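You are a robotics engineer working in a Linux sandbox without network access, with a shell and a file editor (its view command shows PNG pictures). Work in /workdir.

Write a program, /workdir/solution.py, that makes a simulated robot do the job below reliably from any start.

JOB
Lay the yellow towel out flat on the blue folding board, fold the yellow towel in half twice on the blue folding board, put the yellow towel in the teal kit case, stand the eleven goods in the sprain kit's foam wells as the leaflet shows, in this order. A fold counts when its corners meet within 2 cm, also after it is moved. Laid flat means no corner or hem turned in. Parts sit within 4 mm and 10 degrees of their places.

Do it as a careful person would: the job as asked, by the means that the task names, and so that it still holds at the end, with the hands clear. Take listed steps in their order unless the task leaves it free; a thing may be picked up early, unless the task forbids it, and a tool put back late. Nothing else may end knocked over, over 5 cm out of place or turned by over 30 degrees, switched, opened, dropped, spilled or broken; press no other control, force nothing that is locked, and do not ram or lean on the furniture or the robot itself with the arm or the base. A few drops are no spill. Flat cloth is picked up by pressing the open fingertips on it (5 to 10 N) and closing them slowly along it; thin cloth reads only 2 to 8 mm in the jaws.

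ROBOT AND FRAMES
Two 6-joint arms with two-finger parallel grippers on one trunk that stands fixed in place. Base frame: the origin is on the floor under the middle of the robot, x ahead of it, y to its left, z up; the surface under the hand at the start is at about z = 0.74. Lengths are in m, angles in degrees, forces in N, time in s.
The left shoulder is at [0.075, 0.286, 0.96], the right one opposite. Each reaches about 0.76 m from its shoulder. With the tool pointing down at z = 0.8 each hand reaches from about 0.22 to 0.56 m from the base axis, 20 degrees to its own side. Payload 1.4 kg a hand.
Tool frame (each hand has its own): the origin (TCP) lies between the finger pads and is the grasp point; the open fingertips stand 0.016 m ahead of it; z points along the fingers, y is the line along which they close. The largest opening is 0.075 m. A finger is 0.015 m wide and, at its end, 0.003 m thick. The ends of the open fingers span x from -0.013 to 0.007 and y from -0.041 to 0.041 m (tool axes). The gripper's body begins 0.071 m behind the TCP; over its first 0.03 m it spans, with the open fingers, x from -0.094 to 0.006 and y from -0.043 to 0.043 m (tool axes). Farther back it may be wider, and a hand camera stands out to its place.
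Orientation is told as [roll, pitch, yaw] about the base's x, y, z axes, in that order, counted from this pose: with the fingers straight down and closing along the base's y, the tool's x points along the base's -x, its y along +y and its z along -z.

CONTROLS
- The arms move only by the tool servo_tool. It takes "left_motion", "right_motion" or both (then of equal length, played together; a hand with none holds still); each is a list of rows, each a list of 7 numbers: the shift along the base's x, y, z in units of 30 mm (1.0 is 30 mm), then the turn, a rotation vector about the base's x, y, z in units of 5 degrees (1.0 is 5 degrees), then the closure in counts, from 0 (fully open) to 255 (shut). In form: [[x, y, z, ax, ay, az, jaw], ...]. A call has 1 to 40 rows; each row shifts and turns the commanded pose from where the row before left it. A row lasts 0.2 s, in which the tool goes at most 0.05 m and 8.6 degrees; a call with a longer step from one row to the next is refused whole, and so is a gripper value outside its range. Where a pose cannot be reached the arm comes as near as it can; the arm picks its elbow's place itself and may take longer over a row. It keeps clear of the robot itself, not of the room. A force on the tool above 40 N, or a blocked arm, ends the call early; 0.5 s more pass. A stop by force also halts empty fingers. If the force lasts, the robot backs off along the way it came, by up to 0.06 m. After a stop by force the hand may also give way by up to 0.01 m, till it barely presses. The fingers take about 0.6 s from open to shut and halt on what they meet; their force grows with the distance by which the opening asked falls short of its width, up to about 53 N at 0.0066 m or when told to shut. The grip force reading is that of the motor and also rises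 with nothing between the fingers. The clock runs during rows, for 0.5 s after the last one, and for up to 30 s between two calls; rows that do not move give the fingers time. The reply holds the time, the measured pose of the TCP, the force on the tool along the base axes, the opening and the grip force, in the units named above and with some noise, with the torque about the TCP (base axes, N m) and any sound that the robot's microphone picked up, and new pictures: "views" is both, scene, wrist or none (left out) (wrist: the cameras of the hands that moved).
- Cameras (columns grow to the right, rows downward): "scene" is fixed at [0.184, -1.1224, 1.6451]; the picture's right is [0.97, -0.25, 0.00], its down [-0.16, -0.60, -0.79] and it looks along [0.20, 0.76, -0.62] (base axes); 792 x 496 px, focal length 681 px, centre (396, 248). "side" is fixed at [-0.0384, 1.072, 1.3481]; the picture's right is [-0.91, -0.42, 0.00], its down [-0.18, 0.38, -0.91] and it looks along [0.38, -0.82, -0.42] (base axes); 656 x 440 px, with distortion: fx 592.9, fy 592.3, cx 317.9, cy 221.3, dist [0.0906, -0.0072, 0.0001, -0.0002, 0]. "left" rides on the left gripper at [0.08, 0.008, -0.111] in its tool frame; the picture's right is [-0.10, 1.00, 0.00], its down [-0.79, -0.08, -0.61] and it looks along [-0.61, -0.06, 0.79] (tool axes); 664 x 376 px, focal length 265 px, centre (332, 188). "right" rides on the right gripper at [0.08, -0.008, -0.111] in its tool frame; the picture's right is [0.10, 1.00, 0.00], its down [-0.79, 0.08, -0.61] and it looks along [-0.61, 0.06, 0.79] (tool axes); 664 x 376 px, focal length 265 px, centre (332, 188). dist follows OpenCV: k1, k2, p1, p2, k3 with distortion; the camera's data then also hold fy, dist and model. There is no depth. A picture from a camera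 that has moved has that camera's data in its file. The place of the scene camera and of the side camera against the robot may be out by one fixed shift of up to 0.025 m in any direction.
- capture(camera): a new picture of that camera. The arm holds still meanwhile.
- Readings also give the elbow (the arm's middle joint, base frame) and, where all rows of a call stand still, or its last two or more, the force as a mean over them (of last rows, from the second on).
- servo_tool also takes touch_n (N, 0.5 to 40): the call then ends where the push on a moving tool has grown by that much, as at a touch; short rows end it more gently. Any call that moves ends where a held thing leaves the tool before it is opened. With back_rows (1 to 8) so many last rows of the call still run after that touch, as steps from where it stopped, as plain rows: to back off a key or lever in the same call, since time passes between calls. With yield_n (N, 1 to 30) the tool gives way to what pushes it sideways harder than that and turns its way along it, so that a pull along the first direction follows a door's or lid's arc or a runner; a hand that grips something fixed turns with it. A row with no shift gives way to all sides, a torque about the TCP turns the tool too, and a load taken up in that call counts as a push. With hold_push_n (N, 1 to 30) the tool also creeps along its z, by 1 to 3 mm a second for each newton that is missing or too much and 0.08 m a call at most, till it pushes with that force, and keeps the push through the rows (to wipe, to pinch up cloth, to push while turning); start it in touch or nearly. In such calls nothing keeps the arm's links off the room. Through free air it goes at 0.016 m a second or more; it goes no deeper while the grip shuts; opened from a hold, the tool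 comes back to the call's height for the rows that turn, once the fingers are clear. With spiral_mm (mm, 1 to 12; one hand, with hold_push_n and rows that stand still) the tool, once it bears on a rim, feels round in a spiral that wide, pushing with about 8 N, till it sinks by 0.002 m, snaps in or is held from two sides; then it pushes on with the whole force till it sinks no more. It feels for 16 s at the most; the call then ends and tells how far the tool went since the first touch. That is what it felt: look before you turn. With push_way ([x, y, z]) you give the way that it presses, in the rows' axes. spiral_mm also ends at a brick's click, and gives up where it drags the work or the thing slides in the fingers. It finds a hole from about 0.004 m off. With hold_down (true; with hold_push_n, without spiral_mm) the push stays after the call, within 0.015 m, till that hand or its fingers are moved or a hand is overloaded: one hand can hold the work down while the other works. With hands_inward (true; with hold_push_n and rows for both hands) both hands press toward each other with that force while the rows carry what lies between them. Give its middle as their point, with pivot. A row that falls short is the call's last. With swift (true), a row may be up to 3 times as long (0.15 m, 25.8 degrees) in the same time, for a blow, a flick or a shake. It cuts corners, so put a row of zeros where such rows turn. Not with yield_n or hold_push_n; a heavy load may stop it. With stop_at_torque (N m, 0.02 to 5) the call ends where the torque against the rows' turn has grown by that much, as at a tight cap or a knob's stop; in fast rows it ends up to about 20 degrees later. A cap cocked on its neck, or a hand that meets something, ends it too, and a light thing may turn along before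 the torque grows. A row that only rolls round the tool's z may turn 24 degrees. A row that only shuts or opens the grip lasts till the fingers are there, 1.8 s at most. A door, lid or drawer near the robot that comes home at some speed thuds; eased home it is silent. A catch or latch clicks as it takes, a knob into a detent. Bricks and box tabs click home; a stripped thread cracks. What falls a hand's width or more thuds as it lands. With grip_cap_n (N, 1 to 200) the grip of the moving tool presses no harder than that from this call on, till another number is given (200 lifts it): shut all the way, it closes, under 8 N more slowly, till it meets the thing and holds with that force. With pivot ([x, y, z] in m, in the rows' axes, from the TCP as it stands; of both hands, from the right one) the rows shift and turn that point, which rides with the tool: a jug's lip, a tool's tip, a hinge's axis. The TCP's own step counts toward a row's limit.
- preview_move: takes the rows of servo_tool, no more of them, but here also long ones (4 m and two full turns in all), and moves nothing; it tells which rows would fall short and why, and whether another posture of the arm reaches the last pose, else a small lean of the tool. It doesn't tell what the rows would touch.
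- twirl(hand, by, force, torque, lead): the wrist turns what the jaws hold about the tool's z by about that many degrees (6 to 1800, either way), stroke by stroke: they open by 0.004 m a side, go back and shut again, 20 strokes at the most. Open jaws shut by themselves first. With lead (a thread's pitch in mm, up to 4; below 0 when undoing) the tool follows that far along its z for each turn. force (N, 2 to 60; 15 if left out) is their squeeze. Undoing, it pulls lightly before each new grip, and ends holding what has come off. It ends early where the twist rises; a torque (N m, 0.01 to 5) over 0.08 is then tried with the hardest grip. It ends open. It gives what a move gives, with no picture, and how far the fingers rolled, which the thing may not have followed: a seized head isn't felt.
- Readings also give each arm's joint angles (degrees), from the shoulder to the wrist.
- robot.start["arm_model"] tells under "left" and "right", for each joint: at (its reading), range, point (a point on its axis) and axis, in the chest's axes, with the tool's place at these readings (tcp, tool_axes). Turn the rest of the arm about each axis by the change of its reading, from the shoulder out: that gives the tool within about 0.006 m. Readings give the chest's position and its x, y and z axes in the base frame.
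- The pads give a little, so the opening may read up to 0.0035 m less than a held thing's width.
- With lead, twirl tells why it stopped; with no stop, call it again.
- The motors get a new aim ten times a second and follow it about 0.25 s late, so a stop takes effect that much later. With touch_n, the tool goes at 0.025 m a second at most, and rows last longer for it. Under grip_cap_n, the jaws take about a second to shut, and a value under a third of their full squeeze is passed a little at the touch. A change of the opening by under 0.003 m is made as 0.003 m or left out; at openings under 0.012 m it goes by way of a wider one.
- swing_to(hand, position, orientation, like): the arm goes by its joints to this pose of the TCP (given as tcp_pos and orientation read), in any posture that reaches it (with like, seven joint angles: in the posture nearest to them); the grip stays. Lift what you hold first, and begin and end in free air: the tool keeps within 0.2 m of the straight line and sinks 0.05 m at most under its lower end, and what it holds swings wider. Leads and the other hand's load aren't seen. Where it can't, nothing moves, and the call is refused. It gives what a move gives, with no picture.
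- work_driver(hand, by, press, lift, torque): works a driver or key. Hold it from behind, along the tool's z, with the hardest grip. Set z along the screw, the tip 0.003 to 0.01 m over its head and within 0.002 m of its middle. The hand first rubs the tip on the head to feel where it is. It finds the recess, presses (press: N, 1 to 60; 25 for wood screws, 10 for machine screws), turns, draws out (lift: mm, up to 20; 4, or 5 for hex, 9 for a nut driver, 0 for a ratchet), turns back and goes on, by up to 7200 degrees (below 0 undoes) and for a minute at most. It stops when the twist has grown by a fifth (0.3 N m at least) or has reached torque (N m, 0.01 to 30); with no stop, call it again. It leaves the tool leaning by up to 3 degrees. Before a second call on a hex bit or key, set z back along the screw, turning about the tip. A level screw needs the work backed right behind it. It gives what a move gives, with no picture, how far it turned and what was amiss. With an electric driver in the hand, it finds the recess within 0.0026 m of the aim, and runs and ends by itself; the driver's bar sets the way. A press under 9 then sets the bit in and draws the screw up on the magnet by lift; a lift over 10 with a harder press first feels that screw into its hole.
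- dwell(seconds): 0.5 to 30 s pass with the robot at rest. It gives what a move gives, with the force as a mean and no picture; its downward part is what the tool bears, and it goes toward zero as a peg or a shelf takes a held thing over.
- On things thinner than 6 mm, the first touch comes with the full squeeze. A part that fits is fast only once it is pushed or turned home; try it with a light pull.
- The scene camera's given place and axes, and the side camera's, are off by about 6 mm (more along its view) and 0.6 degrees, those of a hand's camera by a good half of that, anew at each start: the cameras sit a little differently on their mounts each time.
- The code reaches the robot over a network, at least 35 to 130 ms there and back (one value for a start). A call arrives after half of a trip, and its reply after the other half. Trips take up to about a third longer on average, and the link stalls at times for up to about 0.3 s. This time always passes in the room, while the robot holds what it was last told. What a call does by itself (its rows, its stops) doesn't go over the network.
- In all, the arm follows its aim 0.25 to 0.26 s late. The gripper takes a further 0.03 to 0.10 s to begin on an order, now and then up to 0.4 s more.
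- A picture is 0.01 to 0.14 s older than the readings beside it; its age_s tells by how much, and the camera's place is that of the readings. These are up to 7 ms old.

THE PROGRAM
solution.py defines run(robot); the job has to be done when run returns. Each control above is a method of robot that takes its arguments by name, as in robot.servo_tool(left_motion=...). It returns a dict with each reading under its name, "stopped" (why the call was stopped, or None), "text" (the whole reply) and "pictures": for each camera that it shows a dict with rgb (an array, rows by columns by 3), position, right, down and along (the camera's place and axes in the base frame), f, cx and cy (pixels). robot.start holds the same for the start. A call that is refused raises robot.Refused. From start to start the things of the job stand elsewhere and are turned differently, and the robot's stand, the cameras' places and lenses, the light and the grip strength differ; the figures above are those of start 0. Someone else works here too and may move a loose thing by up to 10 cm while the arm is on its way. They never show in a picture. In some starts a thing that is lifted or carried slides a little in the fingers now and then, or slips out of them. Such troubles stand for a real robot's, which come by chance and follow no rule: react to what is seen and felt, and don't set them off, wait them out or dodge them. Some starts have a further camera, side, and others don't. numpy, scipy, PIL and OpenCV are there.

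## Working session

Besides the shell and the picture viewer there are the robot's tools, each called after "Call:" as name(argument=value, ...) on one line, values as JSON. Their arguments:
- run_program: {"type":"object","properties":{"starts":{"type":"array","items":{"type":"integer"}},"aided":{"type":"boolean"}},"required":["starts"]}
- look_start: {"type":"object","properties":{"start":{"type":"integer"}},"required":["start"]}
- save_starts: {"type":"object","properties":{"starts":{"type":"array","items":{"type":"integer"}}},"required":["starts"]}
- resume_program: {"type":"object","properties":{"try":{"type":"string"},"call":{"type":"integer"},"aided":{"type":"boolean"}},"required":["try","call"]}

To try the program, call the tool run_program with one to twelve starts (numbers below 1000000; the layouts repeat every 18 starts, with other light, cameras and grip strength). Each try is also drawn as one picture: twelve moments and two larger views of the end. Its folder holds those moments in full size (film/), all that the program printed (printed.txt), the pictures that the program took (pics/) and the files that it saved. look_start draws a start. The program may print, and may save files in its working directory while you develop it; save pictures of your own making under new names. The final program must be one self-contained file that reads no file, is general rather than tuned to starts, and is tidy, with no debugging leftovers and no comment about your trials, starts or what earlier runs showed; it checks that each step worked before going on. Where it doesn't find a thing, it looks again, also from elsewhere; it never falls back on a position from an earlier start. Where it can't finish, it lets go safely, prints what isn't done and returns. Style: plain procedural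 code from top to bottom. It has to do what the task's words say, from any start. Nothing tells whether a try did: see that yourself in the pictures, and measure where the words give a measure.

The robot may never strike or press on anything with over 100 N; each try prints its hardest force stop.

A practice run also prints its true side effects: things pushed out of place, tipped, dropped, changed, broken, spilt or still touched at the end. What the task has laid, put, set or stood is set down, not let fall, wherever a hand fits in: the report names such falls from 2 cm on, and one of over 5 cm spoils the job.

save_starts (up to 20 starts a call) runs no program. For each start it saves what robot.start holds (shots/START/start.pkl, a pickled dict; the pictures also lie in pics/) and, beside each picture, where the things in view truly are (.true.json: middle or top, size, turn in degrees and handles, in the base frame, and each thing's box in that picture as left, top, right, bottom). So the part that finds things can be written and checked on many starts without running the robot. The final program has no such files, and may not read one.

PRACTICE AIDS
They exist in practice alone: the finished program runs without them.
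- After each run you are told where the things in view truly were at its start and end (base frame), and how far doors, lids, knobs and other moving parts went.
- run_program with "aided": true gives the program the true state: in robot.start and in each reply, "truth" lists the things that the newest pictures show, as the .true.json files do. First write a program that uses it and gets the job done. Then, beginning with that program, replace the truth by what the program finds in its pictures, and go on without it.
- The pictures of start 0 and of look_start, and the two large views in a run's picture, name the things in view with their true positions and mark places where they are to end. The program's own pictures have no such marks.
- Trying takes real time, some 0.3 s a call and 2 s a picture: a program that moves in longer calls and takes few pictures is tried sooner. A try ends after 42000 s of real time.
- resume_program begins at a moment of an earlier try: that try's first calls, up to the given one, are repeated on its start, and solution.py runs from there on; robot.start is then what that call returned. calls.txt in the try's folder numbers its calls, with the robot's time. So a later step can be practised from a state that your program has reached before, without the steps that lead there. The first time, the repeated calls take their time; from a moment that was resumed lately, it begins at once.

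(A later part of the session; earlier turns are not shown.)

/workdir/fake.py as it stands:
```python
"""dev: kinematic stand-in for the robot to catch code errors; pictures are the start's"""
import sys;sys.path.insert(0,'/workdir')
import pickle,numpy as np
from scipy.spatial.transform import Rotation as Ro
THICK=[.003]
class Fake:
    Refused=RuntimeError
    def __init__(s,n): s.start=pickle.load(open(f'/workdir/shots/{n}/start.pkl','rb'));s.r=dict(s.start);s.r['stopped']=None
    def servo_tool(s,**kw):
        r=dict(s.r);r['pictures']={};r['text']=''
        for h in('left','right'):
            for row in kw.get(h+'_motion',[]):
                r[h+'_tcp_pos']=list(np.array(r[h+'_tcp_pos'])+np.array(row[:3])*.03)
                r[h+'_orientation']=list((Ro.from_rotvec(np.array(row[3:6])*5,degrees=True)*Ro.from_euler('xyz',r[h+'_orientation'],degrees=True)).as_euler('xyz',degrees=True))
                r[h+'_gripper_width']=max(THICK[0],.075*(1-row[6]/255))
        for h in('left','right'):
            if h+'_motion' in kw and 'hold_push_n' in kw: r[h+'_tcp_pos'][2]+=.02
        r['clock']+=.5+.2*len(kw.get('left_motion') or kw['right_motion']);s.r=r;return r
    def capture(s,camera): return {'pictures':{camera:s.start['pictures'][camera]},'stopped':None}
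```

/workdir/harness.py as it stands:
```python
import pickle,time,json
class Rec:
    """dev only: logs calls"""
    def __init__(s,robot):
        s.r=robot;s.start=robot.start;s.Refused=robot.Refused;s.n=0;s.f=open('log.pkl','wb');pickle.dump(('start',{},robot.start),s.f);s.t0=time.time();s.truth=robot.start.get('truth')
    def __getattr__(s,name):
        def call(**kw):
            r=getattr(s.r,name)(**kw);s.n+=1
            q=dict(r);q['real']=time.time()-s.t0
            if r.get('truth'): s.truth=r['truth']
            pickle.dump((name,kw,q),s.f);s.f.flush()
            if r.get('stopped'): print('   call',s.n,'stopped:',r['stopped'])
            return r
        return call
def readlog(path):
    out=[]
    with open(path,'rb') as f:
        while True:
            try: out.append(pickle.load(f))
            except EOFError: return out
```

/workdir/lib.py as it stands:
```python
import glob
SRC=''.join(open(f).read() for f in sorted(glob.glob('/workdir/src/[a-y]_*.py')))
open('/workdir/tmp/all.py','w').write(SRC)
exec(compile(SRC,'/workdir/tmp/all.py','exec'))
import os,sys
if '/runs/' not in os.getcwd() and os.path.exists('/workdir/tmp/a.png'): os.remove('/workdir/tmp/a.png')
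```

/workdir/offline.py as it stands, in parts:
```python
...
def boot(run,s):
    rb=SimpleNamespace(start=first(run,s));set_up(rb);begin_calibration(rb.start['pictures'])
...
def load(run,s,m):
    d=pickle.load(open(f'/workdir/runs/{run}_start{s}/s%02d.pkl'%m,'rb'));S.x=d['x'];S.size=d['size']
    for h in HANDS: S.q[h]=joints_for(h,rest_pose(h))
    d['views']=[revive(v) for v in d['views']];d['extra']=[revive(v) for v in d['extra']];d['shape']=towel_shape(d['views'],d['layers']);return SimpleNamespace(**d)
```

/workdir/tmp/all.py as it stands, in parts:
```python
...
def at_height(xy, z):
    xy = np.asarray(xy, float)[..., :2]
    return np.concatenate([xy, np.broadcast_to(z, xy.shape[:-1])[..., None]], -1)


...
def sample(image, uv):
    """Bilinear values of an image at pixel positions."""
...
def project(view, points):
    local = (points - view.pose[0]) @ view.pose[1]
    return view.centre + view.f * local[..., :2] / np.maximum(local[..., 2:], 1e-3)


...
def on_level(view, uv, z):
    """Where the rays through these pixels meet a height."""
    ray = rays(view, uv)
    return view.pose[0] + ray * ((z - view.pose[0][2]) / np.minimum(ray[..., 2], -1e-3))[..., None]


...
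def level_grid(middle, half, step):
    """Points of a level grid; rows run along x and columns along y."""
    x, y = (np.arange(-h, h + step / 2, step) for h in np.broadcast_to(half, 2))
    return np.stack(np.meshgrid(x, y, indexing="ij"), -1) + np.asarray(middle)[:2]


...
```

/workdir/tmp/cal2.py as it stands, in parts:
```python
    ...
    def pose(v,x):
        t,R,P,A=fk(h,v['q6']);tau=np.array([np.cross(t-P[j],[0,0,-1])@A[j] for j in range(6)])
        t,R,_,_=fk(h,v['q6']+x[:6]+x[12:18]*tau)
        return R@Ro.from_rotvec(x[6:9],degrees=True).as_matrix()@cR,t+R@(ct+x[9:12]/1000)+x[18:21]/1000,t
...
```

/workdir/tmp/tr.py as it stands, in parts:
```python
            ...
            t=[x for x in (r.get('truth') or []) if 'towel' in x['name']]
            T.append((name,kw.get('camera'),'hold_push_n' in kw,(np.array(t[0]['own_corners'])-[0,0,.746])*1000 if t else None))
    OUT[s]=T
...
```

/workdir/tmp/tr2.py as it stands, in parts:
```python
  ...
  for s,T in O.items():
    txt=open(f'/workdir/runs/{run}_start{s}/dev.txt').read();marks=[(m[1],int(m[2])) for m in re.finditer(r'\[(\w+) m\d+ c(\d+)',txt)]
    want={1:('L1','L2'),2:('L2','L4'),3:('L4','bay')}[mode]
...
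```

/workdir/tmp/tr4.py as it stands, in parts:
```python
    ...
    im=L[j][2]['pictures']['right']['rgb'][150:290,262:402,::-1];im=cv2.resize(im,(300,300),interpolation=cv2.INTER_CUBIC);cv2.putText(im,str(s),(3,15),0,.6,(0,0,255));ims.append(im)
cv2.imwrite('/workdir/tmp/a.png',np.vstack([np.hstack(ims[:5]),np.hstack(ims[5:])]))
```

```bash
cd /workdir; cat src/f_goods_sight.py; echo -----; cat gooddev.py
```

```text
# -------------------------------------------------------------------------------------- seeing the goods
# A good has a kind, a foot (the middle of its underside) and axes, of which z runs from its foot to its top.
# Its pose is found by moving a coloured model of it until that covers the most pixels of the same colours.

# Each kind's profile from the middle of its foot to that of its top: share of its width, height, colour so far.
PROFILES = {
    "bandage": [(0.89, 0, "beige"), (0.99, 0.003, "beige"), (0.98, 0.0153, "beige"), (0.98, 0.0342, "navy"),
                (0.98, 0.048, "beige"), (0.88, 0.05, "beige"), (0, 0.05, "beige")],
    "jar": [(0.93, 0, "green"), (0.99, 0.002, "green"), (0.97, 0.0395, "green"), (0, 0.041, "green")],
    "can": [(1.01, 0.0035, "white"), (1.01, 0.0638, "blue"), (0.9, 0.087, "white"), (0, 0.09, "white")],
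    "roll": [(0.65, 0, "brown"), (1, 0, "white"), (1, 0.024, "grey"), (0.65, 0.025, "white"), (0, 0.025, "brown")],
    "box": [(0.98, 0, "red"), (0.97, 0.0548, "red"), (0, 0.055, "red")],
    "vial": [(0.9, 0, "pink"), (1.02, 0.012, "pink"), (1, 0.034, "pink"), (0.85, 0.0415, "pink"),
             (0.64, 0.051, "white"), (0, 0.052, "white")],
}
TOWEL_TOP = 0.775
MAIN_COLOUR = {"bandage": "beige", "jar": "green", "can": "blue", "roll": "brown", "box": "red", "vial": "pink"}

# Each colour's ranges of warmth, coolness and light, the mix of red, green and blue that measures it, and its weight.
COLOURS = {
    "beige": ((0.08, 0.26), (-0.22, -0.06), (0.12, 1.1), (1, 0, -1), 1),
    "navy": ((-0.7, 0.05), (0.22, 0.9), (0.0, 0.4), (-1, 0, 1), 0.7),
    "green": ((-2, -0.07), (-1.2, -0.03), (0.08, 1.1), (-0.5, 1, -0.5), 1),
    "blue": ((-2, -0.3), (0.38, 1.5), (0.08, 0.8), (0, -1, 1), 1),
    "brown": ((0.1, 0.6), (-0.9, -0.18), (0.0, 0.6), (1, 0, -0.9), 1),
    "red": ((0.45, 2), (-0.6, 0.06), (0.05, 0.9), (1, -1, 0), 1),
    "pink": ((0.2, 0.85), (0.08, 0.5), (0.1, 1.1), (1, -1, 0), 1),
    "white": ((-0.08, 0.04), (0.03, 0.11), (0.25, 2), None, 0.3),
    "grey": ((-0.15, 0.06), (-0.05, 0.115), (0.15, 0.76), None, 0.3),
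}


def half_size(kind):
    radius, height = GOODS[kind]
    return np.r_[BOX_HALF if kind == "box" else (radius, radius), height / 2]


def girth(kind, angles):
    """Points round a good's cross-section."""
    around = direction(angles)
    return around / (np.abs(around).max(-1, keepdims=True) if kind == "box" else 1) * half_size(kind)[:2]


def outline_points(kind):
    """Points round a good's foot and top, in its axes."""
    return np.vstack([at_height(girth(kind, np.arange(16) * np.pi / 8), z) for z in (0.0, GOODS[kind][1])])


def middle_of(good):
    return good.foot + good.axes[:, 2] * GOODS[good.kind][1] / 2


@cache
def surface(kind, step):
    """For each part of a good its colour, points all over it, and the outward area that each point stands for."""
    parts, start = [], np.zeros(2)
    for *end, colour in PROFILES[kind]:
        size = half_size(kind)[:2].mean()
        count = int(np.pi * (start[0] + end[0]) * size * norm((end - start) * [size, 1]) / step ** 2) + 8
        along, angles = (np.arange(count)[:, None] + 0.5) / count, np.arange(count) * 2.39996
        points, beside, ahead = (at_height(spot[:, :1] * girth(kind, angles + turn), spot[:, 1])
                                 for shift, turn in ((0, 0), (0, 1e-4), (1e-4, 0))
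                                 for spot in [start + (along + shift) * (end - start)])
        areas = np.cross(beside - points, ahead - points) * 2e8 * np.pi / count
        parts.append((colour, points, areas * COLOURS[colour][4]))
        start = np.array(end)
    return parts


def pixels_in(view, colour):
    ranges = zip((view.warm, view.cool, view.light), COLOURS[colour])
    return np.all([(values > low) & (values < high) for values, (low, high) in ranges], 0)


def hulls_of(mask):
    filled = mask.astype(np.uint8)
    for outline in cv2.findContours(filled, cv2.RETR_EXTERNAL, cv2.CHAIN_APPROX_SIMPLE)[0]:
        cv2.fillConvexPoly(filled, cv2.convexHull(outline), 1)
    return filled > 0


def likeness(view, colour):
    """From 1 where a picture shows a colour to -1 where it does not, passing 0 halfway across each edge."""
    if colour not in view.likeness:
        own, mix = pixels_in(view, colour), COLOURS[colour][3]
        if colour == "brown":
            own = hulls_of(own | grow(own, 8) & (view.light < 0.2) & (view.cool < -0.01) & (view.warm > -0.02))
        like = 2.0 * own - 1
        if mix:
            amount = view.shade @ np.float32(mix)
            peak = cv2.dilate(amount * own, np.ones((7, 7)))
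            like = np.where(own & grow(own, -2), 1, np.clip(4 * amount / np.maximum(peak, 1e-6) - 2, -1, 1))
            like[(peak <= 0) | (amount > 1.3 * peak)] = -1
        like, haze = (cv2.GaussianBlur(like.astype(np.float32), (0, 0), blur) for blur in (0.8, 3))
        view.likeness[colour] = np.dstack([like, np.ones_like(like), like - haze])
    return view.likeness[colour]


def covered_by(view, goods, margin):
    return grow(np.any([np.zeros(view.hidden.shape)] + [silhouette(view, good) for good in goods], 0), margin)


def evidence(view, good):
    """What a picture tells about each of a good's colours, leaving out what other goods hide or mimic."""
    others = [other for other in S.goods if other is not good]
    before = [other for other in others if norm(middle_of(other) - view.pose[0]) < norm(middle_of(good) - view.pose[0])]
    alike = covered_by(view, [other for other in others if other.kind == good.kind], 2) & ~covered_by(view, [good], -2)
    free = ~covered_by(view, before, 2) & ~alike & (view.hidden == 0)
    free[[0, -1]] = free[:, [0, -1]] = False
    return {colour: likeness(view, colour) * free[..., None] for *_, colour in PROFILES[good.kind]}


def coverage(good, feet, axes, view, maps, step):
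    """For many poses: the pixels that agree less those that don't, those seen, the edges that agree, all pixels."""
    totals = np.zeros((len(feet), 4))
    sunk = FOAM_Z if outside_box(to_frame(S.x[CASE], good.foot), CASE_HALF) < 0 else 0
    cameras, alongs = ((view.pose[0] - feet)[:, None] @ axes)[:, 0], view.pose[1][:, 2] @ axes
    for colour, points, areas in surface(good.kind, step):
        facing = np.maximum(cameras @ areas.T - (points * areas).sum(1), 0)
        points, facing = points[facing.any(0)], facing[:, facing.any(0)]
        spots = feet[:, None] + points @ axes.transpose(0, 2, 1)
        depths = np.maximum(alongs @ points.T - (cameras * alongs).sum(1, keepdims=True), 0.03)
        pixels = facing * view.f ** 2 / depths ** 3 * np.clip((spots[..., 2] - sunk) / 0.002 + 0.5, 0, 1)
        totals += np.c_[(pixels[:, None] @ sample(maps[colour], project(view, spots)))[:, 0], pixels.sum(1)]
    return totals


def agreement(good, view):
    """What share of a good is in a picture's sight, and how well that matches the picture."""
    totals = coverage(good, good.foot[None], good.axes[None], view, evidence(view, good), 0.004)[0]
    return totals[1] / (totals[3] + 1e-6), totals[0] / (totals[1] + 0.05 * totals[3] + 1e-6)


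def fit_good(good, views, shifts, turns=(), pivot=None):
    """Where pictures show a good, given some likely shifts and turns about a pivot, and how well it matches there."""
    freedoms = np.array([np.r_[shift, 0, 0, 0] for shift in shifts] + [np.r_[0, 0, 0, turn] for turn in turns])
    maps, pivot = [evidence(view, good) for view in views], middle_of(good) if pivot is None else pivot
    mean, root, chance = np.zeros(len(freedoms)), np.eye(len(freedoms)), np.random.default_rng(0)
    step = 0.0012 * 1.5 ** int(np.log(max(min(norm(good.foot - view.pose[0]) for view in views) / 0.15, 1)) / 0.4)

    def judge(amounts, step):
        moves = amounts @ freedoms
        turn = Rotation.from_rotvec(moves[:, 3:]).as_matrix()
        feet, axes = pivot + moves[:, :3] + turn @ (good.foot - pivot), turn @ good.axes
        return feet, axes, np.array([coverage(good, feet, axes, *each, step) for each in zip(views, maps)])

    for rounds in range(12):
        steps = chance.normal(size=(8 * len(mean) + 8, len(mean))) @ root
        trials = mean + np.vstack([steps, -steps])
        totals = judge(trials, step * (2 if rounds < 6 else 1))[2]
        scores = totals @ ([1, 0, 0.5, 0] if rounds < 3 else [0.1, 0, 2, 0])
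        scores = (scores / (0.2 * np.sqrt(totals[..., 3].mean(1, keepdims=True)) + 1)).sum(0)
        best = trials[np.argsort(2.5 * np.log1p(trials ** 2 / 4).sum(1) - scores)[:len(trials) // 5]]
        root = np.linalg.cholesky(0.25 * root.T @ root + 0.75 * (best - mean).T @ (best - mean) / len(best)).T
        mean = best.mean(0)
    feet, axes, totals = judge(mean[None], step)
    shares = totals[:, 0] / (totals[:, 0, 3:] + 1e-6)
    return SimpleNamespace(kind=good.kind, foot=feet[0], axes=axes[0], shown=shares[:, 1].max(),
                           match=shares[:, 0].sum() / (shares[:, 1].sum() + 0.05))


def ground_under(points):
    """The height of the table, the board, the case or the towel in it."""
    local = to_frame(S.x[CASE], points)
    outside = outside_box(local, CASE_HALF)
    ground = np.where(outside_box(to_frame(S.x[BOARD], points), BOARD_HALF) < 0.003, BOARD_Z, TABLE_Z)
    ground = np.where(outside < 0.003, np.where(outside > -0.007, RIM_Z, FOAM_Z), ground)
    return np.where(outside_box(local - BAY_MIDDLE, BAY_HALF) < -0.015, TOWEL_TOP, ground)


def resting(kind, xy, heading, lying):
    """A good that stands at a spot (0), or lies there on its broad (1) or narrow (2) side, its top toward a heading."""
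    axes, half = rot_z(heading) @ rot_y((lying > 0) * np.pi / 2) @ rot_z((lying == 1) * np.pi / 2), half_size(kind)
    middle = at_height(xy, ground_under(xy) + half[2 - lying])
    return SimpleNamespace(kind=kind, foot=middle - half[2] * axes[:, 2], axes=axes)


def posture_of(good):
    lying = 2 - np.abs(good.axes[2]).argmax()
    return lying if good.kind == "box" else min(lying, 1)


def stands(good):
    return good.axes[2, 2] > np.cos(8 * DEG)


def fit_resting(good, view, spread, turn):
    """Where a picture shows a good that keeps its posture on level ground."""
    turns = [turn * UP] * (good.kind == "box" or not stands(good))
    seen = fit_good(good, [view], np.diag([spread, spread, 0.0007]), turns)
    seen.foot[2], seen.distance = good.foot[2], norm(middle_of(seen) - view.pose[0])
    return seen


def stands_out(good, view):
    """Whether a good shows against the table, the board or the case, unlike a picture or a thing in the room."""
    body = silhouette(view, good)
    around = grow(body, 7) & ~grow(body, 3) & ~covered_by(view, S.goods, 2) & (view.hidden == 0)
    table = (np.abs(view.warm) < 0.05) & (np.abs(view.cool + 0.01) < 0.04) & (view.light > 0.45)
    return (pixels_in(view, MAIN_COLOUR[good.kind])[around].sum() < 0.3 * around.sum()
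            and (ground_under(middle_of(good)) > TABLE_Z or table[around].sum() > 0.35 * around.sum()))


def best_posture(kind, view, uv, postures):
    """The good that best explains a picture round a pixel, of those that rest in one of these ways."""
    seen = []
    for lying in postures:
        level = half_size(kind)[2 - lying] * (2 if kind == "roll" and not lying else 1)
        xy = on_level(view, uv, ground_under(on_level(view, uv, TABLE_Z + level)) + level)[:2]
        headings = np.arange(3 if kind == "box" else 6 if lying else 1) * np.pi / 3
        seen += [fit_resting(resting(kind, xy, heading, lying), view, 0.007, 0.5) for heading in headings]
    return max(seen, key=lambda good: good.match)


def doubt_posture(good, seen, view):
    """Where a good matches a picture poorly, the other way of resting that matches it clearly better, if any."""
    if seen.match < (0.86 if good.kind == "box" else 0.68):
        goods, now = S.goods, posture_of(good)
        forget(good)
        other = best_posture(good.kind, view, project(view, middle_of(seen)),
                             [lying for lying in range(3 if good.kind == "box" else 2) if lying != now])
        S.goods = goods
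        return other if other.match > max(seen.match + 0.09, 0.45) and other.shown > 0.6 else None


def good_in_patch(view, kind, uv, may_lie):
    """The standing or lying good that best explains a patch of its main colour, if there is one."""
    radius, height = GOODS[kind]
    spot = on_level(view, uv.mean(0), TABLE_Z + height / 2)
    area = len(uv) * (norm(spot - view.pose[0]) / view.f) ** 2 / (2 * radius * (0.008 if kind == "roll" else height))
    if norm(spot - view.pose[0]) > 0.65 or not 0.05 < area < 8 or outside_box(spot[:2] - [0.48, -0.05], [0.4, 0.65]) > 0:
        return None
    seen = best_posture(kind, view, uv.mean(0), [0])
    seen = may_lie and doubt_posture(seen, seen, view) or seen
    return seen if seen.match > 0.35 and seen.shown > 0.6 and stands_out(seen, view) else None


def forget(good):
    S.goods = [other for other in S.goods if other is not good]


def see_goods(view, fallen=()):
    """Bring the loose goods up to date with a picture: move those it shows, drop those it lacks, add new ones."""
    for good in sorted(S.goods, key=lambda good: norm(good.foot - view.pose[0])):
        distance = norm(middle_of(good) - view.pose[0])
        if good.well is None and distance < max(1.5 * good.distance, 0.3) and agreement(good, view)[0] > 0.4:
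            seen = fit_resting(good, view, 0.005 + 0.01 * distance, 0.15)
            other = doubt_posture(good, seen, view) if norm((good.foot - tip_of("right"))[:2]) < 0.04 else None
            if other or seen.match < 0.3 and seen.shown > 0.5:
                forget(good)
                S.goods += [SimpleNamespace(well=None, shifted=False, **vars(other))] if other else []
            elif seen.match > 0.3 and distance < max(good.distance, 0.2):
                vars(good).update(vars(seen))
    for kind, colour in MAIN_COLOUR.items():
        own = pixels_in(view, colour) & ~view.yellow & (view.hidden == 0) & ~covered_by(view, S.goods, 5)
        patches, count = ndimage.label(grow(grow(grow(own, -1), 5 if kind == "bandage" else 3), -1))
        for label in np.flatnonzero(np.bincount(patches.ravel())[1:] > 12) + 1:
            seen = good_in_patch(view, kind, pixels_of(patches == label), kind in fallen)
            if seen and all(norm(middle_of(good) - middle_of(seen)) > 0.018 + 0.02 * seen.distance for good in S.goods):
                S.goods.append(SimpleNamespace(well=None, shifted=False, **vars(seen)))
-----
# dev wrappers for the goods
DEVG=SimpleNamespace(n=0,case=None,limit=50*60)
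def T_case(): return [t for t in (S.robot.truth or []) if t['name']=='teal kit case' and 'centre' in t]
def mine(p): return at_height(from_frame(np.r_[S.x[CASE][:2],S.x[BOARD][2]],np.array(p[:2])-DEVG.case),p[2])
def mm(v): return str((np.asarray(v)*1000).round().astype(int).tolist()).replace(', ',',')
def W(*a): print(*a,end=' ',file=F,flush=True)
def true_of(good,within=.03):
    if DEVG.case is None: return None
    c=middle_of(good);T=[t for t in S.robot.truth if t['name'].endswith(good.kind) and norm(mine(t['centre'])-c)<within]
    return min(T,key=lambda t:norm(mine(t['centre'])-c)) if T else None
def err(good,within=.03):
    t=true_of(good,within);return '?' if t is None else mm(middle_of(good)-mine(t['centre']))+'%d/%d'%(np.arccos(min(good.axes[2,2],1))/DEG,t['tilt'])
@wrapper('look_at_goods')
def _(old):
    view=old();DEVG.n+=1;f=sys._getframe(2);tag=f.f_code.co_name
    if T_case(): DEVG.case=np.array(T_case()[0]['centre'][:2])
    pickle.dump(dict(view=slim(view),tag=tag,T=S.robot.truth,x=S.x,goods=S.goods,target=S.held,tool=tool_pose('right'),width=opening('right'),filled=S.filled,case_seen=view.case_seen,call=S.robot.n),open('g%03d.pkl'%DEVG.n,'wb'));return view
@wrapper('see_goods')
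def _(old,view,fallen=()):
    before=list(S.goods);old(view,fallen);new=[g for g in S.goods if not any(g is b for b in before)];gone=[g for g in before if not any(g is b for b in S.goods)]
    if not S.handled: W('s%d+%d'%(DEVG.n,len(new)));new=[g for g in new if DEVG.case is not None and true_of(g,.008) is None]
    for g in new: W('NEW%d'%DEVG.n,g.kind,mm(g.foot[:2]),err(g),'m%.2f'%g.match)
    for g in gone: W('GONE%d'%DEVG.n,g.kind,mm(g.foot[:2]),err(g))
@wrapper('plan_for')
def _(old,index):
    if time.time()-S.robot.t0>DEVG.limit: raise Stuck('dev time')
    p=old(index);W('\n%d%s%s t%d c%.1f g%d #%d'%(index,p.good.kind[:3],'*' if p.index is None else '',np.arccos(-p.take[1][2,2])/DEG*np.sign(p.take[1][2,0]),p.cost,DEVG.n+1,S.robot.n));DEVG.good=p.good;return p
@wrapper('work_jaws')
def _(old,widths,**k):
    if 'grip_cap_n' in k: g=DEVG.good;W('see',err(g))
    r=old(widths,**k)
    if 'grip_cap_n' in k: W('w%.0f'%(opening('right')*1000))
    return r
@wrapper('look_in_hand')
def _(old):
    h=S.held.hold;v=old();W('|%d%d%s'%(v.located,v.case_seen,'' if S.held.hold is not h else 'NOFIT'),err(S.held));return v
@wrapper('has_entered')
def _(old,good,index):
    r=old(good,index);W('in' if r else 'OUT'+mm(good.foot-well_place(index).foot));return r
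@wrapper('check_seated')
def _(old,good,view):
    n=DEVG.n;old(good,view);last=len(S.filled)==11 and DEVG.__dict__.get('full');DEVG.full=len(S.filled)==11
    if not last or DEVG.n>n or good.well is None: W('=>',good.kind[:3] if last else '','ok' if good.well is not None else 'LOOSE','+%d'%(DEVG.n-n) if DEVG.n>n else '',err(good),'t%d r%d'%(S.reply['clock'],(time.time()-S.robot.t0)/60))
@wrapper('follow')
def _(old,*a,**k):
    r=old(*a,**k)
    if not r and 'hold_push_n' not in k: W('{#%d %s}'%(S.robot.n,(S.reply['stopped'] or '')[15:70] or re.findall(r'\(row \d+: ([^;]*); short by ([\d.]+)',S.reply['text'])[:1]))
    return r
def _init(self,*a): Exception.__init__(self,*a);W('MISSED(%s)'%a[0])
Missed.__init__=_init
def knock(kind):
    S.search,S.handled,S.missed,S.looked_from=np.array([.4,-.3]),False,[],[];park('left');find_case('right');find_goods()
    p=min((plan_move(g) for g in S.goods if g.kind==kind),key=lambda p:p.cost);DEVG.good=g=p.good;take(p);spots,c=free_spots(g);rng=np.random.default_rng(start_no())
    turns=(rot_z(HEADINGS[::2])[:,None]@rot_y(np.array([72*DEG]))[0]@rot_z(HEADINGS[::4])).reshape(-1,3,3)
    feet=spots[:,None]+.035*UP-(turns@(half_size(kind)*UP))
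    cost=c[:,None]+hold_costs(g,SimpleNamespace(foot=feet,axes=turns),g.hold,.006)+rng.random(feet.shape[:2])+10*((turns@g.hold[1])[:,2,1])**2
    i,j=np.unravel_index(cost.argmin(),cost.shape);W('knock',cost.min())
    cross_over(pose_at(SimpleNamespace(foot=feet[i,j],axes=turns[j]),g.hold),0);work_jaws({'right':[.07]*4});S.held=None;S.goods=[]
    glide({'right':[shifted(tool_pose('right'),.06*UP)]});cross_over(rest_pose('right'),OPEN)
    old=globals()['find_goods']
    def f(): S.handled=True;globals()['find_goods']=old;old()
    globals()['find_goods']=f
```

```bash
cd /workdir; grep -n "^def \|^[A-Z_]* =" src/b_sight.py; grep -n "S.held\b.*=\|S.filled.*=\|S.goods.*=" src/b_sight.py; sed -n '/^def begin_calibration/,/^$/p' src/b_sight.py; cat tmp/fg.py; python tmp/fg.py 024 1; python tmp/fg.py 024 2
```

```text
5:def sample(image, uv):
15:def project(view, points):
20:def rays(view, uv):
24:def on_level(view, uv, z):
30:def in_sight(view, uv):
36:def behind_beam(camera, points):
42:def pixels_of(mask):
46:def grow(mask, pixels):
51:def table_colour(view):
62:def hand_outline(hand, width):
73:def paint(view):
86:def make_view(camera, picture):
115:def level_grid(middle, half, step):
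126:PART = {"left": slice(6, 28), "right": slice(28, 50), "scene": slice(50, 56)}
129:ARM_MEAN = np.r_[np.zeros(6), np.array([-0.05, -0.05, 0, -0.2, -0.15, -0.25, 0.6]) * DEG, np.zeros(9)]
130:ARM_SPREAD = np.r_[np.array([0.7, 0.7, 0.7, 3.5, 2.5, 4, 0.1, 0.1, 0.15, 0.2, 0.2, 0.2, 0.5]) * DEG,
132:SCENE_SPREAD = np.r_[[0.7 * DEG] * 3, [0.016] * 3]
133:SLACK = np.r_[np.array([0.1, 0.12, 0.15, 0.25, 0.25, 0.25]) * DEG, [0.0007] * 3]
134:FINGER = np.array([[x, y, z] for z, low, thick in ((0.016, -0.006, 0.003), (-0.013, -0.026, 0.011),
137:PALM = np.array([[x, y, z] for z, y0 in ((-0.057, 0.036), (-0.072, 0.046), (-0.1, 0.046))
139:FINGER_EDGES = np.array([[(-0.023, 0.0002, -0.008), (-0.010, 0.0002, 0.010)],
144:def joint_errors(part, q, play):
149:def real_pose(hand, part, q, play, slack):
154:def camera_mount(hand, x):
159:def camera_pose(view, x, slack):
169:def given_pose(picture):
174:def rectangle_edges(middle, half, count, extent):
182:def well_edges(kind, middle):
190:def picture_normals(view, points, normals):
198:def edge_facing(view, points, normals):
204:def find_rise(profiles, steps):
213:def outline_matches(view, frame, x, reach):
237:def rim_matches(view, frame, x, reach):
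256:def well_matches(view, frame, x, reach, slide=0):
277:def silhouette(view, good):
286:def edge_rows(view, frame, x, matches):
298:def camera_slopes(view, z):
310:def fit_view(view, stages, case_spread, looseness):
338:def outline_stage(reach, noise):
342:def edge_stage(reach, noise, slide=0):
346:FINE_FIT = [edge_stage(4, 1.5, 9), edge_stage(3, 1), edge_stage(2.5, 0.5), edge_stage(2, 0.4)]
347:NEAR_FIT = [outline_stage(0.03, 6), outline_stage(0.015, 2), edge_stage(4, 2, 15)] + FINE_FIT
348:WIDE_FIT = [outline_stage(0.09, 25), outline_stage(0.06, 12), outline_stage(0.04, 6)] + NEAR_FIT
351:def locate(view):
369:def finger_pixels(view, x):
380:def see_fingers(view):
406:def rough_place(views, half, top, colour, yaws):
433:def begin_calibration(pictures):
258:    parts = [well_edges(*WELLS[i]) for i in range(len(WELLS)) if i not in S.filled or len(S.filled) == len(WELLS)]
434:    S.mount, S.lens, S.white, S.known, S.fingers_seen, S.filled = {}, {}, {}, set(), set(), set()
435:    S.slack, S.goods, S.held = {hand: np.zeros(6) for hand in HANDS}, [], None
def begin_calibration(pictures):
    S.mount, S.lens, S.white, S.known, S.fingers_seen, S.filled = {}, {}, {}, set(), set(), set()
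    S.slack, S.goods, S.held = {hand: np.zeros(6) for hand in HANDS}, [], None
    for camera in PART:
        picture = pictures[camera]
        place, axes = given_pose(picture)
        tcp, tool = read_pose(S.reply, camera) if camera in HANDS else (np.zeros(3), np.eye(3))
        S.mount[camera] = tool.T @ (place - tcp), tool.T @ axes
        S.lens[camera] = picture["f"], np.array([picture["cx"], picture["cy"]])
    S.x = np.r_[np.zeros(6), ARM_MEAN, ARM_MEAN, np.zeros(6)]
    root = np.diag(np.r_[[0.05, 0.05, 0.15] * 2, ARM_SPREAD, ARM_SPREAD, SCENE_SPREAD])
    for hand in HANDS:
        root[PART[hand], PART[hand]][SHIFT, OFFSET] = -jacobian(hand, HOME) * ARM_SPREAD[OFFSET]
    S.cov = root @ root.T
    views = [make_view(camera, pictures[camera]) for camera in ("scene", "left", "right")]
    S.x[BOARD] = rough_place(views, BOARD_HALF, BOARD_Z, "blue", np.arange(-40, 41, 5) * DEG)
    S.x[CASE] = rough_place(views, CASE_HALF, FOAM_Z, "teal", np.arange(-180, 180, 5) * DEG)
    for view in views:
        locate(view)
    return views
import sys,re,glob,numpy as np
run=sys.argv[1]
A=lambda s:np.array(eval(re.sub(r'(?<=[\d.])\s+(?=[-\d])',',',s.replace('array',''))))
for d in sorted(glob.glob(f'/workdir/runs/{run}_start*'),key=lambda s:int(s.split('start')[-1])):
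    L=[l.strip() for l in open(d+'/dev.txt')];s=d.split('start')[-1]
    for i,l in enumerate(L):
        if l.startswith('flip') and i+1<len(L) and L[i+1].startswith('end'):
            g=eval(l[7:].replace('array',''));e,ct=L[i+1][4:].split(')] ');e=eval(e.replace('array','')+')]');ct=np.array(eval(ct))
            nx=[x for x in L[i:] if x.startswith('[L')]
            if not nx or '[[' not in nx[0]: continue
            C=np.array(eval(re.search(r'\[\[.*\]\]',nx[0])[0]))
            f=lambda v:'(%s)'%','.join('%d'%x for x in np.round(v))
            if l[5]=='1':
                o=[]
                for (h,c,sp,goal),(_,tip,g2) in zip(sorted(g),sorted(e)):
                    k=np.argsort(np.linalg.norm(C[:,:2]-g2,axis=1))[:2];k=k[np.argsort(-ct[k,0])];b,t=k
                    o.append(f'{h} spot{f(sp)} moved{f(C[b,:2]-goal)} seenerr{f(np.array(g2)-ct[b,:2])} tip-bot{f(np.array(tip)[:2]-ct[b,:2])} top-tip{f(C[t,:2]-np.array(tip)[:2])} TOP-BOT{f(C[t]-C[b])} z{C[b,2]}')
                if sys.argv[2]=='1': print(s,' | '.join(o))
            elif sys.argv[2]=='2':
                (h,c,sp,goal),(_,tip,g2)=g[0],e[0];low=np.argsort(-ct[:,1])[:2];low=low[np.argsort(ct[low,2])];up=[k for k in range(4) if k not in low];up=sorted(up,key=lambda k:C[k,2]);b=low[0]
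                print(s,f'spot{f(sp)} goal-L0{f(np.array(g2)-ct[b,:2])} tip-L0{f(np.array(tip)[:2]-ct[b,:2])} held{[f(ct[k]-np.r_[ct[b,:2],0]) for k in up]} after',*[f(C[k]-np.r_[C[b,:2],0]) for k in [*low,*up]],'moved',f(C[b,:2]-goal),L[i-1][:22])
0 l spot(25,-17) moved(-8,-7) seenerr(-1,4) tip-bot(-24,-4) top-tip(18,9) TOP-BOT(-7,5,13) z3 | r spot(32,14) moved(-18,-2) seenerr(6,4) tip-bot(-25,27) top-tip(28,-15) TOP-BOT(1,10,22) z3
1 l spot(25,-15) moved(-13,1) seenerr(3,1) tip-bot(-22,-8) top-tip(16,19) TOP-BOT(-7,10,1) z9 | r spot(29,14) moved(-19,-5) seenerr(5,4) tip-bot(-23,28) top-tip(38,-14) TOP-BOT(16,14,6) z10
2 l spot(29,-18) moved(-5,0) seenerr(-4,0) tip-bot(-32,-10) top-tip(26,17) TOP-BOT(-6,7,16) z3 | r spot(32,19) moved(-11,-5) seenerr(3,5) tip-bot(-30,33) top-tip(40,-19) TOP-BOT(9,13,15) z3
3 l spot(26,-21) moved(-19,2) seenerr(-1,2) tip-bot(-23,-11) top-tip(11,25) TOP-BOT(-4,8,17) z3 | r spot(31,10) moved(4,6) seenerr(-7,-3) tip-bot(-38,18) top-tip(57,0) TOP-BOT(10,15,17) z3
4 l spot(26,-17) moved(-18,5) seenerr(-4,-1) tip-bot(-30,-13) top-tip(30,18) TOP-BOT(1,4,16) z4 | r spot(29,9) moved(-13,6) seenerr(-4,-7) tip-bot(-33,15) top-tip(38,-5) TOP-BOT(5,11,13) z10
5 l spot(26,-19) moved(0,-2) seenerr(-6,2) tip-bot(-32,-10) top-tip(26,18) TOP-BOT(-7,8,15) z3 | r spot(28,10) moved(-6,-4) seenerr(-10,4) tip-bot(-38,24) top-tip(50,-7) TOP-BOT(13,17,7) z4
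6 l spot(27,-19) moved(-21,2) seenerr(3,0) tip-bot(-21,-12) top-tip(26,22) TOP-BOT(6,9,8) z4 | r spot(33,9) moved(-4,1) seenerr(2,1) tip-bot(-31,22) top-tip(61,-8) TOP-BOT(18,12,6) z6
7 l spot(26,-21) moved(-15,-3) seenerr(2,2) tip-bot(-26,-13) top-tip(28,20) TOP-BOT(0,7,7) z6 | r spot(32,15) moved(-26,-6) seenerr(4,6) tip-bot(-29,33) top-tip(50,-17) TOP-BOT(24,16,-5) z8
8 l spot(24,-21) moved(-9,3) seenerr(-1,2) tip-bot(-24,-13) top-tip(15,19) TOP-BOT(-9,7,9) z3 | r spot(28,8) moved(2,1) seenerr(-12,-1) tip-bot(-38,22) top-tip(39,-10) TOP-BOT(1,12,15) z3
9 l spot(26,-24) moved(-4,-6) seenerr(-3,2) tip-bot(-31,-12) top-tip(28,17) TOP-BOT(-3,6,7) z3 | r spot(30,8) moved(-17,-6) seenerr(5,8) tip-bot(-23,28) top-tip(21,-11) TOP-BOT(-1,16,16) z3
10 l spot(25,-19) moved(-11,-8) seenerr(-3,1) tip-bot(-26,-11) top-tip(21,20) TOP-BOT(-4,10,5) z3 | r spot(27,12) moved(-14,-5) seenerr(5,9) tip-bot(-25,27) top-tip(34,-2) TOP-BOT(1,20,18) z10
11 l spot(24,-21) moved(-16,0) seenerr(1,0) tip-bot(-23,-16) top-tip(26,14) TOP-BOT(1,-1,19) z3 | r spot(28,9) moved(-8,-2) seenerr(3,3) tip-bot(-28,24) top-tip(38,-8) TOP-BOT(4,15,15) z3
0 spot(-61,44) goal-L0(-7,5) tip-L0(-64,-45) held['(-21,-65,28)', '(-30,-72,24)'] after (0,0,3) (-7,6,11) (-19,15,16) (-21,3,24) moved (9,-25) held l 7.4 d[45 49]
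1 spot(-60,41) goal-L0(-8,11) tip-L0(-56,-43) held['(-23,-62,24)', '(-6,-57,25)'] after (0,0,7) (-6,10,9) (-24,4,23) (-7,14,25) moved (16,-27) held l 8.0 d[39 49]
2 spot(-63,45) goal-L0(-2,10) tip-L0(-60,-43) held['(-2,-54,40)', '(-16,-67,26)'] after (0,0,3) (-2,7,8) (-2,16,20) (-11,8,24) moved (5,-27) held l 7.4 d[47 59]
3 spot(-68,39) goal-L0(1,11) tip-L0(-52,-46) held['(1,-55,31)', '(-13,-61,24)'] after (0,0,3) (-1,8,11) (-6,15,20) (-19,4,25) moved (10,-26) held l 7.5 d[41 53]
4 spot(-62,42) goal-L0(5,4) tip-L0(-49,-45) held['(-1,-61,35)', '(-12,-71,29)'] after (0,0,3) (3,7,11) (6,14,18) (-3,1,22) moved (-3,-15) held l 7.9 d[42 48]
5 spot(-63,44) goal-L0(-5,7) tip-L0(-63,-44) held['(-9,-57,33)', '(-31,-69,28)'] after (0,0,3) (-7,6,10) (-11,19,18) (-25,9,21) moved (3,-18) held l 7.5 d[45 51]
6 spot(-63,46) goal-L0(11,6) tip-L0(-43,-49) held['(-12,-70,24)', '(8,-68,26)'] after (0,0,3) (8,9,9) (-10,-2,21) (9,12,22) moved (-4,-21) held l 7.1 d[37 54]
7 spot(-63,47) goal-L0(0,10) tip-L0(-62,-40) held['(-2,-62,40)', '(-24,-61,24)'] after (0,0,4) (0,7,11) (4,15,23) (-24,10,26) moved (6,-20) held l 7.2 d[42 60]
8 spot(-62,48) goal-L0(-10,8) tip-L0(-64,-50) held['(-2,-61,36)', '(-9,-77,27)'] after (0,0,3) (-10,6,9) (-5,5,18) (-7,-4,25) moved (12,-21) held l 7.2 d[58 60]
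9 spot(-53,57) goal-L0(-6,7) tip-L0(-70,-39) held['(3,-38,50)', '(-18,-78,27)'] after (0,0,3) (-3,5,10) (7,-2,16) (-17,-55,53) moved (8,-32) held l 6.7 d[59 74]
10 spot(-65,44) goal-L0(-4,13) tip-L0(-67,-38) held['(-1,-58,48)', '(-15,-71,26)'] after (0,0,3) (-5,10,7) (2,14,7) (-4,6,24) moved (3,-24) held l 8.3 d[56 70]
11 spot(-59,48) goal-L0(11,0) tip-L0(-47,-52) held['(11,-67,40)', '(-2,-81,26)'] after (0,0,3) (4,1,12) (8,3,19) (8,-11,27) moved (-5,-8) held l 8.1 d[51 59]
```

```bash
cd /workdir; cat offline.py; cat tmp/flow.py; python tmp/flow.py 024; sed -n 1,125p src/b_sight.py
```

```text
import sys;sys.path.insert(0,'/workdir')
exec(open('/workdir/lib.py').read())
from harness import *
import fake,glob
np.set_printoptions(precision=3,suppress=True,linewidth=220)
def first(run,s):
    with open(f'/workdir/runs/{run}_start{s}/log.pkl','rb') as f: return pickle.load(f)[2]
def boot(run,s):
    rb=SimpleNamespace(start=first(run,s));set_up(rb);begin_calibration(rb.start['pictures'])
def revive(d):
    v=SimpleNamespace(**d);v.rgb=v.rgb.astype(np.float32);v.hidden=v.hidden.astype(np.float32);v.shade=(cv2.GaussianBlur(v.rgb,(0,0),.7)+2)/v.gain.astype(np.float32);paint(v);return v
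def load(run,s,m):
    d=pickle.load(open(f'/workdir/runs/{run}_start{s}/s%02d.pkl'%m,'rb'));S.x=d['x'];S.size=d['size']
    for h in HANDS: S.q[h]=joints_for(h,rest_pose(h))
    d['views']=[revive(v) for v in d['views']];d['extra']=[revive(v) for v in d['extra']];d['shape']=towel_shape(d['views'],d['layers']);return SimpleNamespace(**d)
import sys,re
run=sys.argv[1]
import glob
for d in sorted(glob.glob(f'/workdir/runs/{run}_start*'),key=lambda s:int(s.split('start')[-1])):
    out=[]
    for l in open(d+'/dev.txt'):
        m=re.match(r'\[(\w+) m(\d+) c\d+ t(\d+) r(\d+) sp([\d.]+)/(\S+) v\d+\] ?(\[[^\]]*\])?',l)
        if m: out.append({'L1':'m%s:%s'%(m[2],m[5]),'tail':'t','apex':'a'}.get(m[1],'%s@%s%s'%(m[1],m[4],re.sub(r'\s+',' ',m[7] or ''))))
        elif l.startswith('MISSED'): out.append('!'+' '.join(l.split()[2:5]))
        elif l.startswith('V2'): out.append('V2'+'sp'['True' in l])
        elif l.startswith('V1'): out.append('V1')
        elif l.startswith('flip'): out.append('F'+l[5])
    print(d.split('start')[-1],' '.join(out))
0 m1:0.33 t a m4:0.98 m5:1.00 F1 L2@40[ 10 275] F2 L4@46[12 24] V2s bay@52[ 8 19] V1 !fingers did not bay@56[ 6 14] V1 L4@62[ 6 11] V2p bay@68[ 4 13] V1 !fingers did not bay@71[ 7 14] V1 L4@77[ 8 12] V2s bay@83[ 6 25] V1 !fingers did not bay@86[11 47] V1
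1 m1:0.37 t a m4:0.85 m5:1.01 F1 L2@45[ 21 286] F2 L4@52[12 24] V2p bay@58[ 4 14] V1 !fingers did not bay@63[ 5 15] V1 !fingers did not bay@67[ 4 13] V1 !fingers did not bay@70[ 5 26] V1 !fingers did not bay@74[ 9 27] V1 !fingers did not bay@79[10 31] V1 !fingers did not bay@83[10 34] V1 !fingers did not bay@87[11 37] V1 !fingers did not
2 m1:0.34 t a m4:0.61 t a m7:1.00 F1 L2@55[ 16 304] F2 L4@62[ 9 16] V2p bay@67[ 6 15] V1 !fingers did not bay@73[10 20] V1 !fingers did not bay@78[11 25] V1 !fingers did not bay@82[10 23] V1 !fingers did not bay@87[11 21] V1
3 m1:0.42 t a m4:1.01 F1 L2@34[ 18 281] F2 L4@39[ 9 19] V2s bay@47[ 4 15] V1 !fingers did not bay@52[ 7 13] V1 !fingers did not bay@56[ 4 10] V1 !fingers did not bay@60[3 9] V1 !fingers did not bay@64[ 8 16] V1 !fingers did not bay@68[ 5 13] V1 !fingers did not bay@72[ 7 12] V1 !fingers did not bay@76[ 5 14] V1 !fingers did not bay@80[ 6 11]
4 m1:0.45 t a m4:0.72 m5:0.94 m6:1.01 F1 L2@48[ 12 277] F2 L4@54[ 8 16] V2p bay@60[ 6 13] V1 !fingers did not bay@64[10 19] V1 !fingers did not bay@69[11 19] V1 !fingers did not bay@72[ 8 17] V1 !fingers did not bay@77[10 17] V1 !fingers did not bay@80[ 8 16] V1 !fingers did not bay@83[ 8 18] V1
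5 m1:0.34 t !towel hangs too m3:0.36 t a m6:0.49 t !towel hangs too m8:0.51 t a m11:0.99 m12:1.01 F1 L2@77[ 21 304] F2 L4@83[14 27] V2p
6 m1:0.37 t a m4:0.84 m5:1.01 F1 L2@45[ 22 281] F2 L4@51[10 24] V2s bay@57[19 45] V1 !fingers did not bay@61[ 8 34] V1 !fingers did not bay@66[13 56]
7 m1:0.39 t a m4:0.98 !fingers closed on m5:0.97 m6:0.92 m7:1.03 F1 L2@57[ 29 306] F2 L4@61[ 9 28] V2p bay@67[13 22] V1 L4@73[11 20] V2p bay@77[ 8 18] V1 !fingers did not bay@80[ 7 20] V1 !fingers did not bay@86[ 7 15] V1 !fingers did not
8 m1:0.34 t a m4:1.00 F1 L2@35[ 12 281] F2 L4@41[ 7 12] V2p bay@49[ 6 14] V1 !fingers did not bay@53[ 8 19] V1 !fingers did not bay@56[ 7 23] V1 !fingers did not bay@61[ 8 24] V1 !fingers did not bay@65[ 8 22] V1 !fingers did not bay@69[ 9 21] V1 !fingers did not bay@73[ 9 24] V1 !fingers did not bay@79[12 18] V1 L4@86[ 8 24]
9 m1:0.33 t a m4:1.00 F1 L2@34[ 16 282] F2 L4@38[ 7 62] V2s bay@45[19 27] V1 !cloth is out bay@46[19 27] V1 !cloth is out bay@46[19 27] V1 !cloth is out bay@47[19 27] V1 !cloth is out bay@47[19 27] V1 !cloth is out bay@48[19 27] V1 !cloth is out bay@48[19 27] V1 !cloth is out bay@49[19 27] V1 !cloth is out bay@49[19 27]
10 m1:0.39 t !towel hangs too m3:0.34 t a m6:0.97 m7:1.01 F1 L2@52[ 20 282] F2 L4@57[ 7 14] V2p bay@63[ 7 13] V1 L4@70[10 14] V2p bay@75[ 8 18] V1 !fingers did not bay@79[15 28] V1 !fingers did not bay@82[18 38] V1
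11 m1:0.39 t a m4:1.00 F1 L2@39[ 16 275] F2 L4@45[ 4 14] V2p bay@52[ 5 17] V1 !fingers did not bay@57[ 6 24] V1 !fingers did not bay@61[ 6 26] V1 !fingers did not bay@65[ 6 20] V1 !fingers did not bay@71[ 5 20] V1 !fingers did not bay@75[ 4 22] V1 !fingers did not bay@80[ 4 19] V1 !fingers did not bay@86[ 4 19] V1 !fingers did not


# ---------------------------------------------------------------------------------------------- pictures

def sample(image, uv):
    """Bilinear values of an image at pixel positions."""
    flat = (uv.reshape(-1, 2) - 0.5).clip(-9, 9999).astype(np.float32)
    count = len(flat)
    grid = np.resize(flat, (count // 512 + 1, 512, 2)) if count else np.zeros((1, 1, 2), np.float32)
    values = cv2.remap(image.astype(np.float32, copy=False), grid, None, cv2.INTER_LINEAR,
                       borderMode=cv2.BORDER_REPLICATE)
    return values.reshape(-1, *image.shape[2:])[:count].reshape(uv.shape[:-1] + image.shape[2:])


def project(view, points):
    local = (points - view.pose[0]) @ view.pose[1]
    return view.centre + view.f * local[..., :2] / np.maximum(local[..., 2:], 1e-3)


def rays(view, uv):
    return at_height((uv - view.centre) / view.f, 1.0) @ view.pose[1].T


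def on_level(view, uv, z):
    """Where the rays through these pixels meet a height."""
    ray = rays(view, uv)
    return view.pose[0] + ray * ((z - view.pose[0][2]) / np.minimum(ray[..., 2], -1e-3))[..., None]


def in_sight(view, uv):
    """Which pixel positions lie in the picture and are not hidden by the camera's own hand."""
    inside = (uv > 1).all(-1) & (uv < 2 * view.centre - 1).all(-1)
    return inside & (sample(view.hidden, uv) == 0)


def behind_beam(camera, points):
    """Which points the robot's own beam hides from a camera's place."""
    low, high = ((BEAM_MIDDLE + side * BEAM_HALF - camera) / (points - camera + 1e-9) for side in (-1, 1))
    return np.maximum(np.minimum(low, high).max(-1), 0) < np.minimum(np.maximum(low, high).min(-1), 1)


def pixels_of(mask):
    return np.argwhere(mask)[:, ::-1] + 0.5


def grow(mask, pixels):
    disc = cv2.getStructuringElement(cv2.MORPH_ELLIPSE, (2 * abs(pixels) + 1,) * 2)
    return (cv2.dilate if pixels > 0 else cv2.erode)(mask.astype(np.uint8), disc) > 0


def table_colour(view):
    """The colour of the bare table top in a picture."""
    uv = np.mgrid[2:2 * view.centre[0]:4, 2:2 * view.centre[1]:4].reshape(2, -1).T
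    xy = on_level(view, uv, TABLE_Z)[:, :2]
    rgb = sample(view.rgb, uv[outside_box(xy - [0.5, 0], [0.3, 0.6]) < 0]) + 2
    rgb = rgb[(np.abs(np.log(rgb / rgb[:, 1:2]) - [0, 0, -0.1]) < [0.16, 1, 0.2]).all(1)]
    if len(rgb) < 50:
        return None
    return np.median(rgb[rgb[:, 1] >= np.percentile(rgb[:, 1], 75)], 0)


def hand_outline(hand, width):
    """The part of a wrist picture that the hand hides at an opening."""
    camera = SimpleNamespace(pose=camera_mount(hand, S.x), f=S.lens[hand][0], centre=S.lens[hand][1])
    mask = np.zeros((2 * camera.centre[::-1]).astype(int), np.uint8)
    parts = [(FINGER + [0, width / 2, 0]) * [1, side, 1] for side in (1, -1)] + [PALM]
    for part in parts:
        for first in range(0, len(part) - 4, 4):
            cv2.fillConvexPoly(mask, cv2.convexHull(project(camera, part[first:first + 8]).astype(np.int32)), 1)
    return grow(mask, 4 if hand in S.fingers_seen else 12).astype(np.float32)


def paint(view):
    """Sort a view's pixels by their colours."""
    red, green, blue = np.moveaxis(view.shade, 2, 0)
    view.warm, view.cool, view.light = np.log(red / green), np.log(blue / green), green
    warm, cool = view.warm, view.cool
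    view.blue = (cool > 0.27) & (warm > -0.33) & (warm < 0) & (green > 0.15) & (green < 0.7)
    view.teal = (warm < -0.3) & (cool > 0.04) & (cool < 0.3) & (green > 0.2)
    view.yellow = (cool < -0.25) & (warm > -0.06) & (warm < 0.2) & (green > 0.1)
    view.bare = (np.abs(warm - 0.02) < 0.13) & (cool > -0.25) & (cool < 0.09) & (green > 0.33)
    view.pale = (np.abs(warm) < 0.12) & (np.abs(cool) < 0.16) & (green > 0.55)
    view.foamy, view.likeness = np.minimum(1.3 * red - 0.3 * green, 0.5), {}


def make_view(camera, picture):
    """A picture with its camera's pose and its colours taken against the table's."""
    view = SimpleNamespace(camera=camera, f=picture["f"], centre=np.array([picture["cx"], picture["cy"]]))
    view.rgb = picture["rgb"].astype(np.float32)
    if camera in HANDS:
        place, axes = given_pose(picture)
        axes = axes @ S.mount[camera][1].T
        view.q, view.play = inverse(camera, (place - axes @ S.mount[camera][0], axes)), S.play[camera].copy()
        view.hidden = hand_outline(camera, opening(camera))
    else:
        view.hidden = np.zeros(view.rgb.shape[:2], np.float32)
    view.slack = np.zeros(SLACK.size)
    view.pose = camera_pose(view, S.x, view.slack)
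    table = table_colour(view)
    if camera not in S.white:
        S.white[camera] = table if table is not None else np.array([190.0, 190.0, 170.0])
    white = S.white[camera]
    exposure = np.clip(table[1] / white[1], 0.7, 1.4) if table is not None else 1.0
    view.shade = (cv2.GaussianBlur(view.rgb, (0, 0), 0.7) + 2) / (white * exposure).astype(np.float32)
    paint(view)
    if camera in HANDS and camera not in S.fingers_seen and opening(camera) > 0.07:
        see_fingers(view)
        view.pose = camera_pose(view, S.x, view.slack)
    uv = np.mgrid[2:2 * view.centre[0]:4, 2:2 * view.centre[1]:4].T
    beam = grow(behind_beam(view.pose[0], view.pose[0] + 2 * rays(view, uv)), 1).astype(np.float32)
    view.hidden = np.maximum(view.hidden, cv2.resize(beam, view.hidden.shape[::-1]))
    return view


def level_grid(middle, half, step):
    """Points of a level grid; rows run along x and columns along y."""
    x, y = (np.arange(-h, h + step / 2, step) for h in np.broadcast_to(half, 2))
    return np.stack(np.meshgrid(x, y, indexing="ij"), -1) + np.asarray(middle)[:2]


# ------------------------------------------------------------------------------------------- calibration
# One Kalman filter holds the places of the board and the case, each arm's joint errors and camera mount,
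# and the scene camera's error. Every picture of the board's or the case's edges refines it.

BOARD, CASE = slice(0, 3), slice(3, 6)
```

```bash
cd /workdir; cat > tmp/v1.py <<'E'
import sys;sys.path.insert(0,'/workdir')
from offline import *
import re
run=sys.argv[1];tag=sys.argv[2];key=sys.argv[3];starts=[int(s) for s in sys.argv[4:]]
tiles=[]
for s in starts:
    boot(run,s)
    m=int(re.search(r'\[%s m(\d+)'%tag,open(f'/workdir/runs/{run}_start{s}/dev.txt').read())[1])
    d=load(run,s,m);C=np.array(d.T['own_corners'])
    vs=getattr(d,key)
    if not vs: continue
    v=vs[0];mid=d.shape.outline.mean(0)
    half=(.085,.17) if tag=='L2' else (.1,.1)
    g=level_grid(mid,half,.0006)[::-1,::-1];z=BOARD_Z+(.009 if tag=='L2' else .022)
    im=sample(v.rgb,project(v,at_height(g,z)));lum=im[...,:2].mean(-1);yel=sample(v.yellow,project(v,at_height(g,z)))>.5
    med=np.median(lum[yel]);im=np.clip((im/med-.55)/.6*255,0,255).astype(np.uint8).copy()
    px=lambda p:tuple(np.round((g[0,0]-np.asarray(p)[:2])[::-1]/.0006).astype(int).tolist())
    for p in C:
        q=on_level(v,project(v,p),z);cv2.circle(im,px(q),2,(255,0,0),-1)
    cv2.putText(im,'%d cam %s'%(s,(v.pose[0]-at_height(mid,BOARD_Z)).round(2)),(3,12),0,.42,(255,80,80));tiles.append(im)
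n=3 if tag=='L2' else 4
while len(tiles)%n: tiles.append(np.zeros_like(tiles[0]))
cv2.imwrite('/workdir/tmp/a.png',np.vstack([np.hstack(tiles[i:i+n]) for i in range(0,len(tiles),n)])[...,::-1])
E
python tmp/v1.py 024 L2 views 0 1 2 3 4 5 6 7 8 9 10 11
```

```text
(no output)
```

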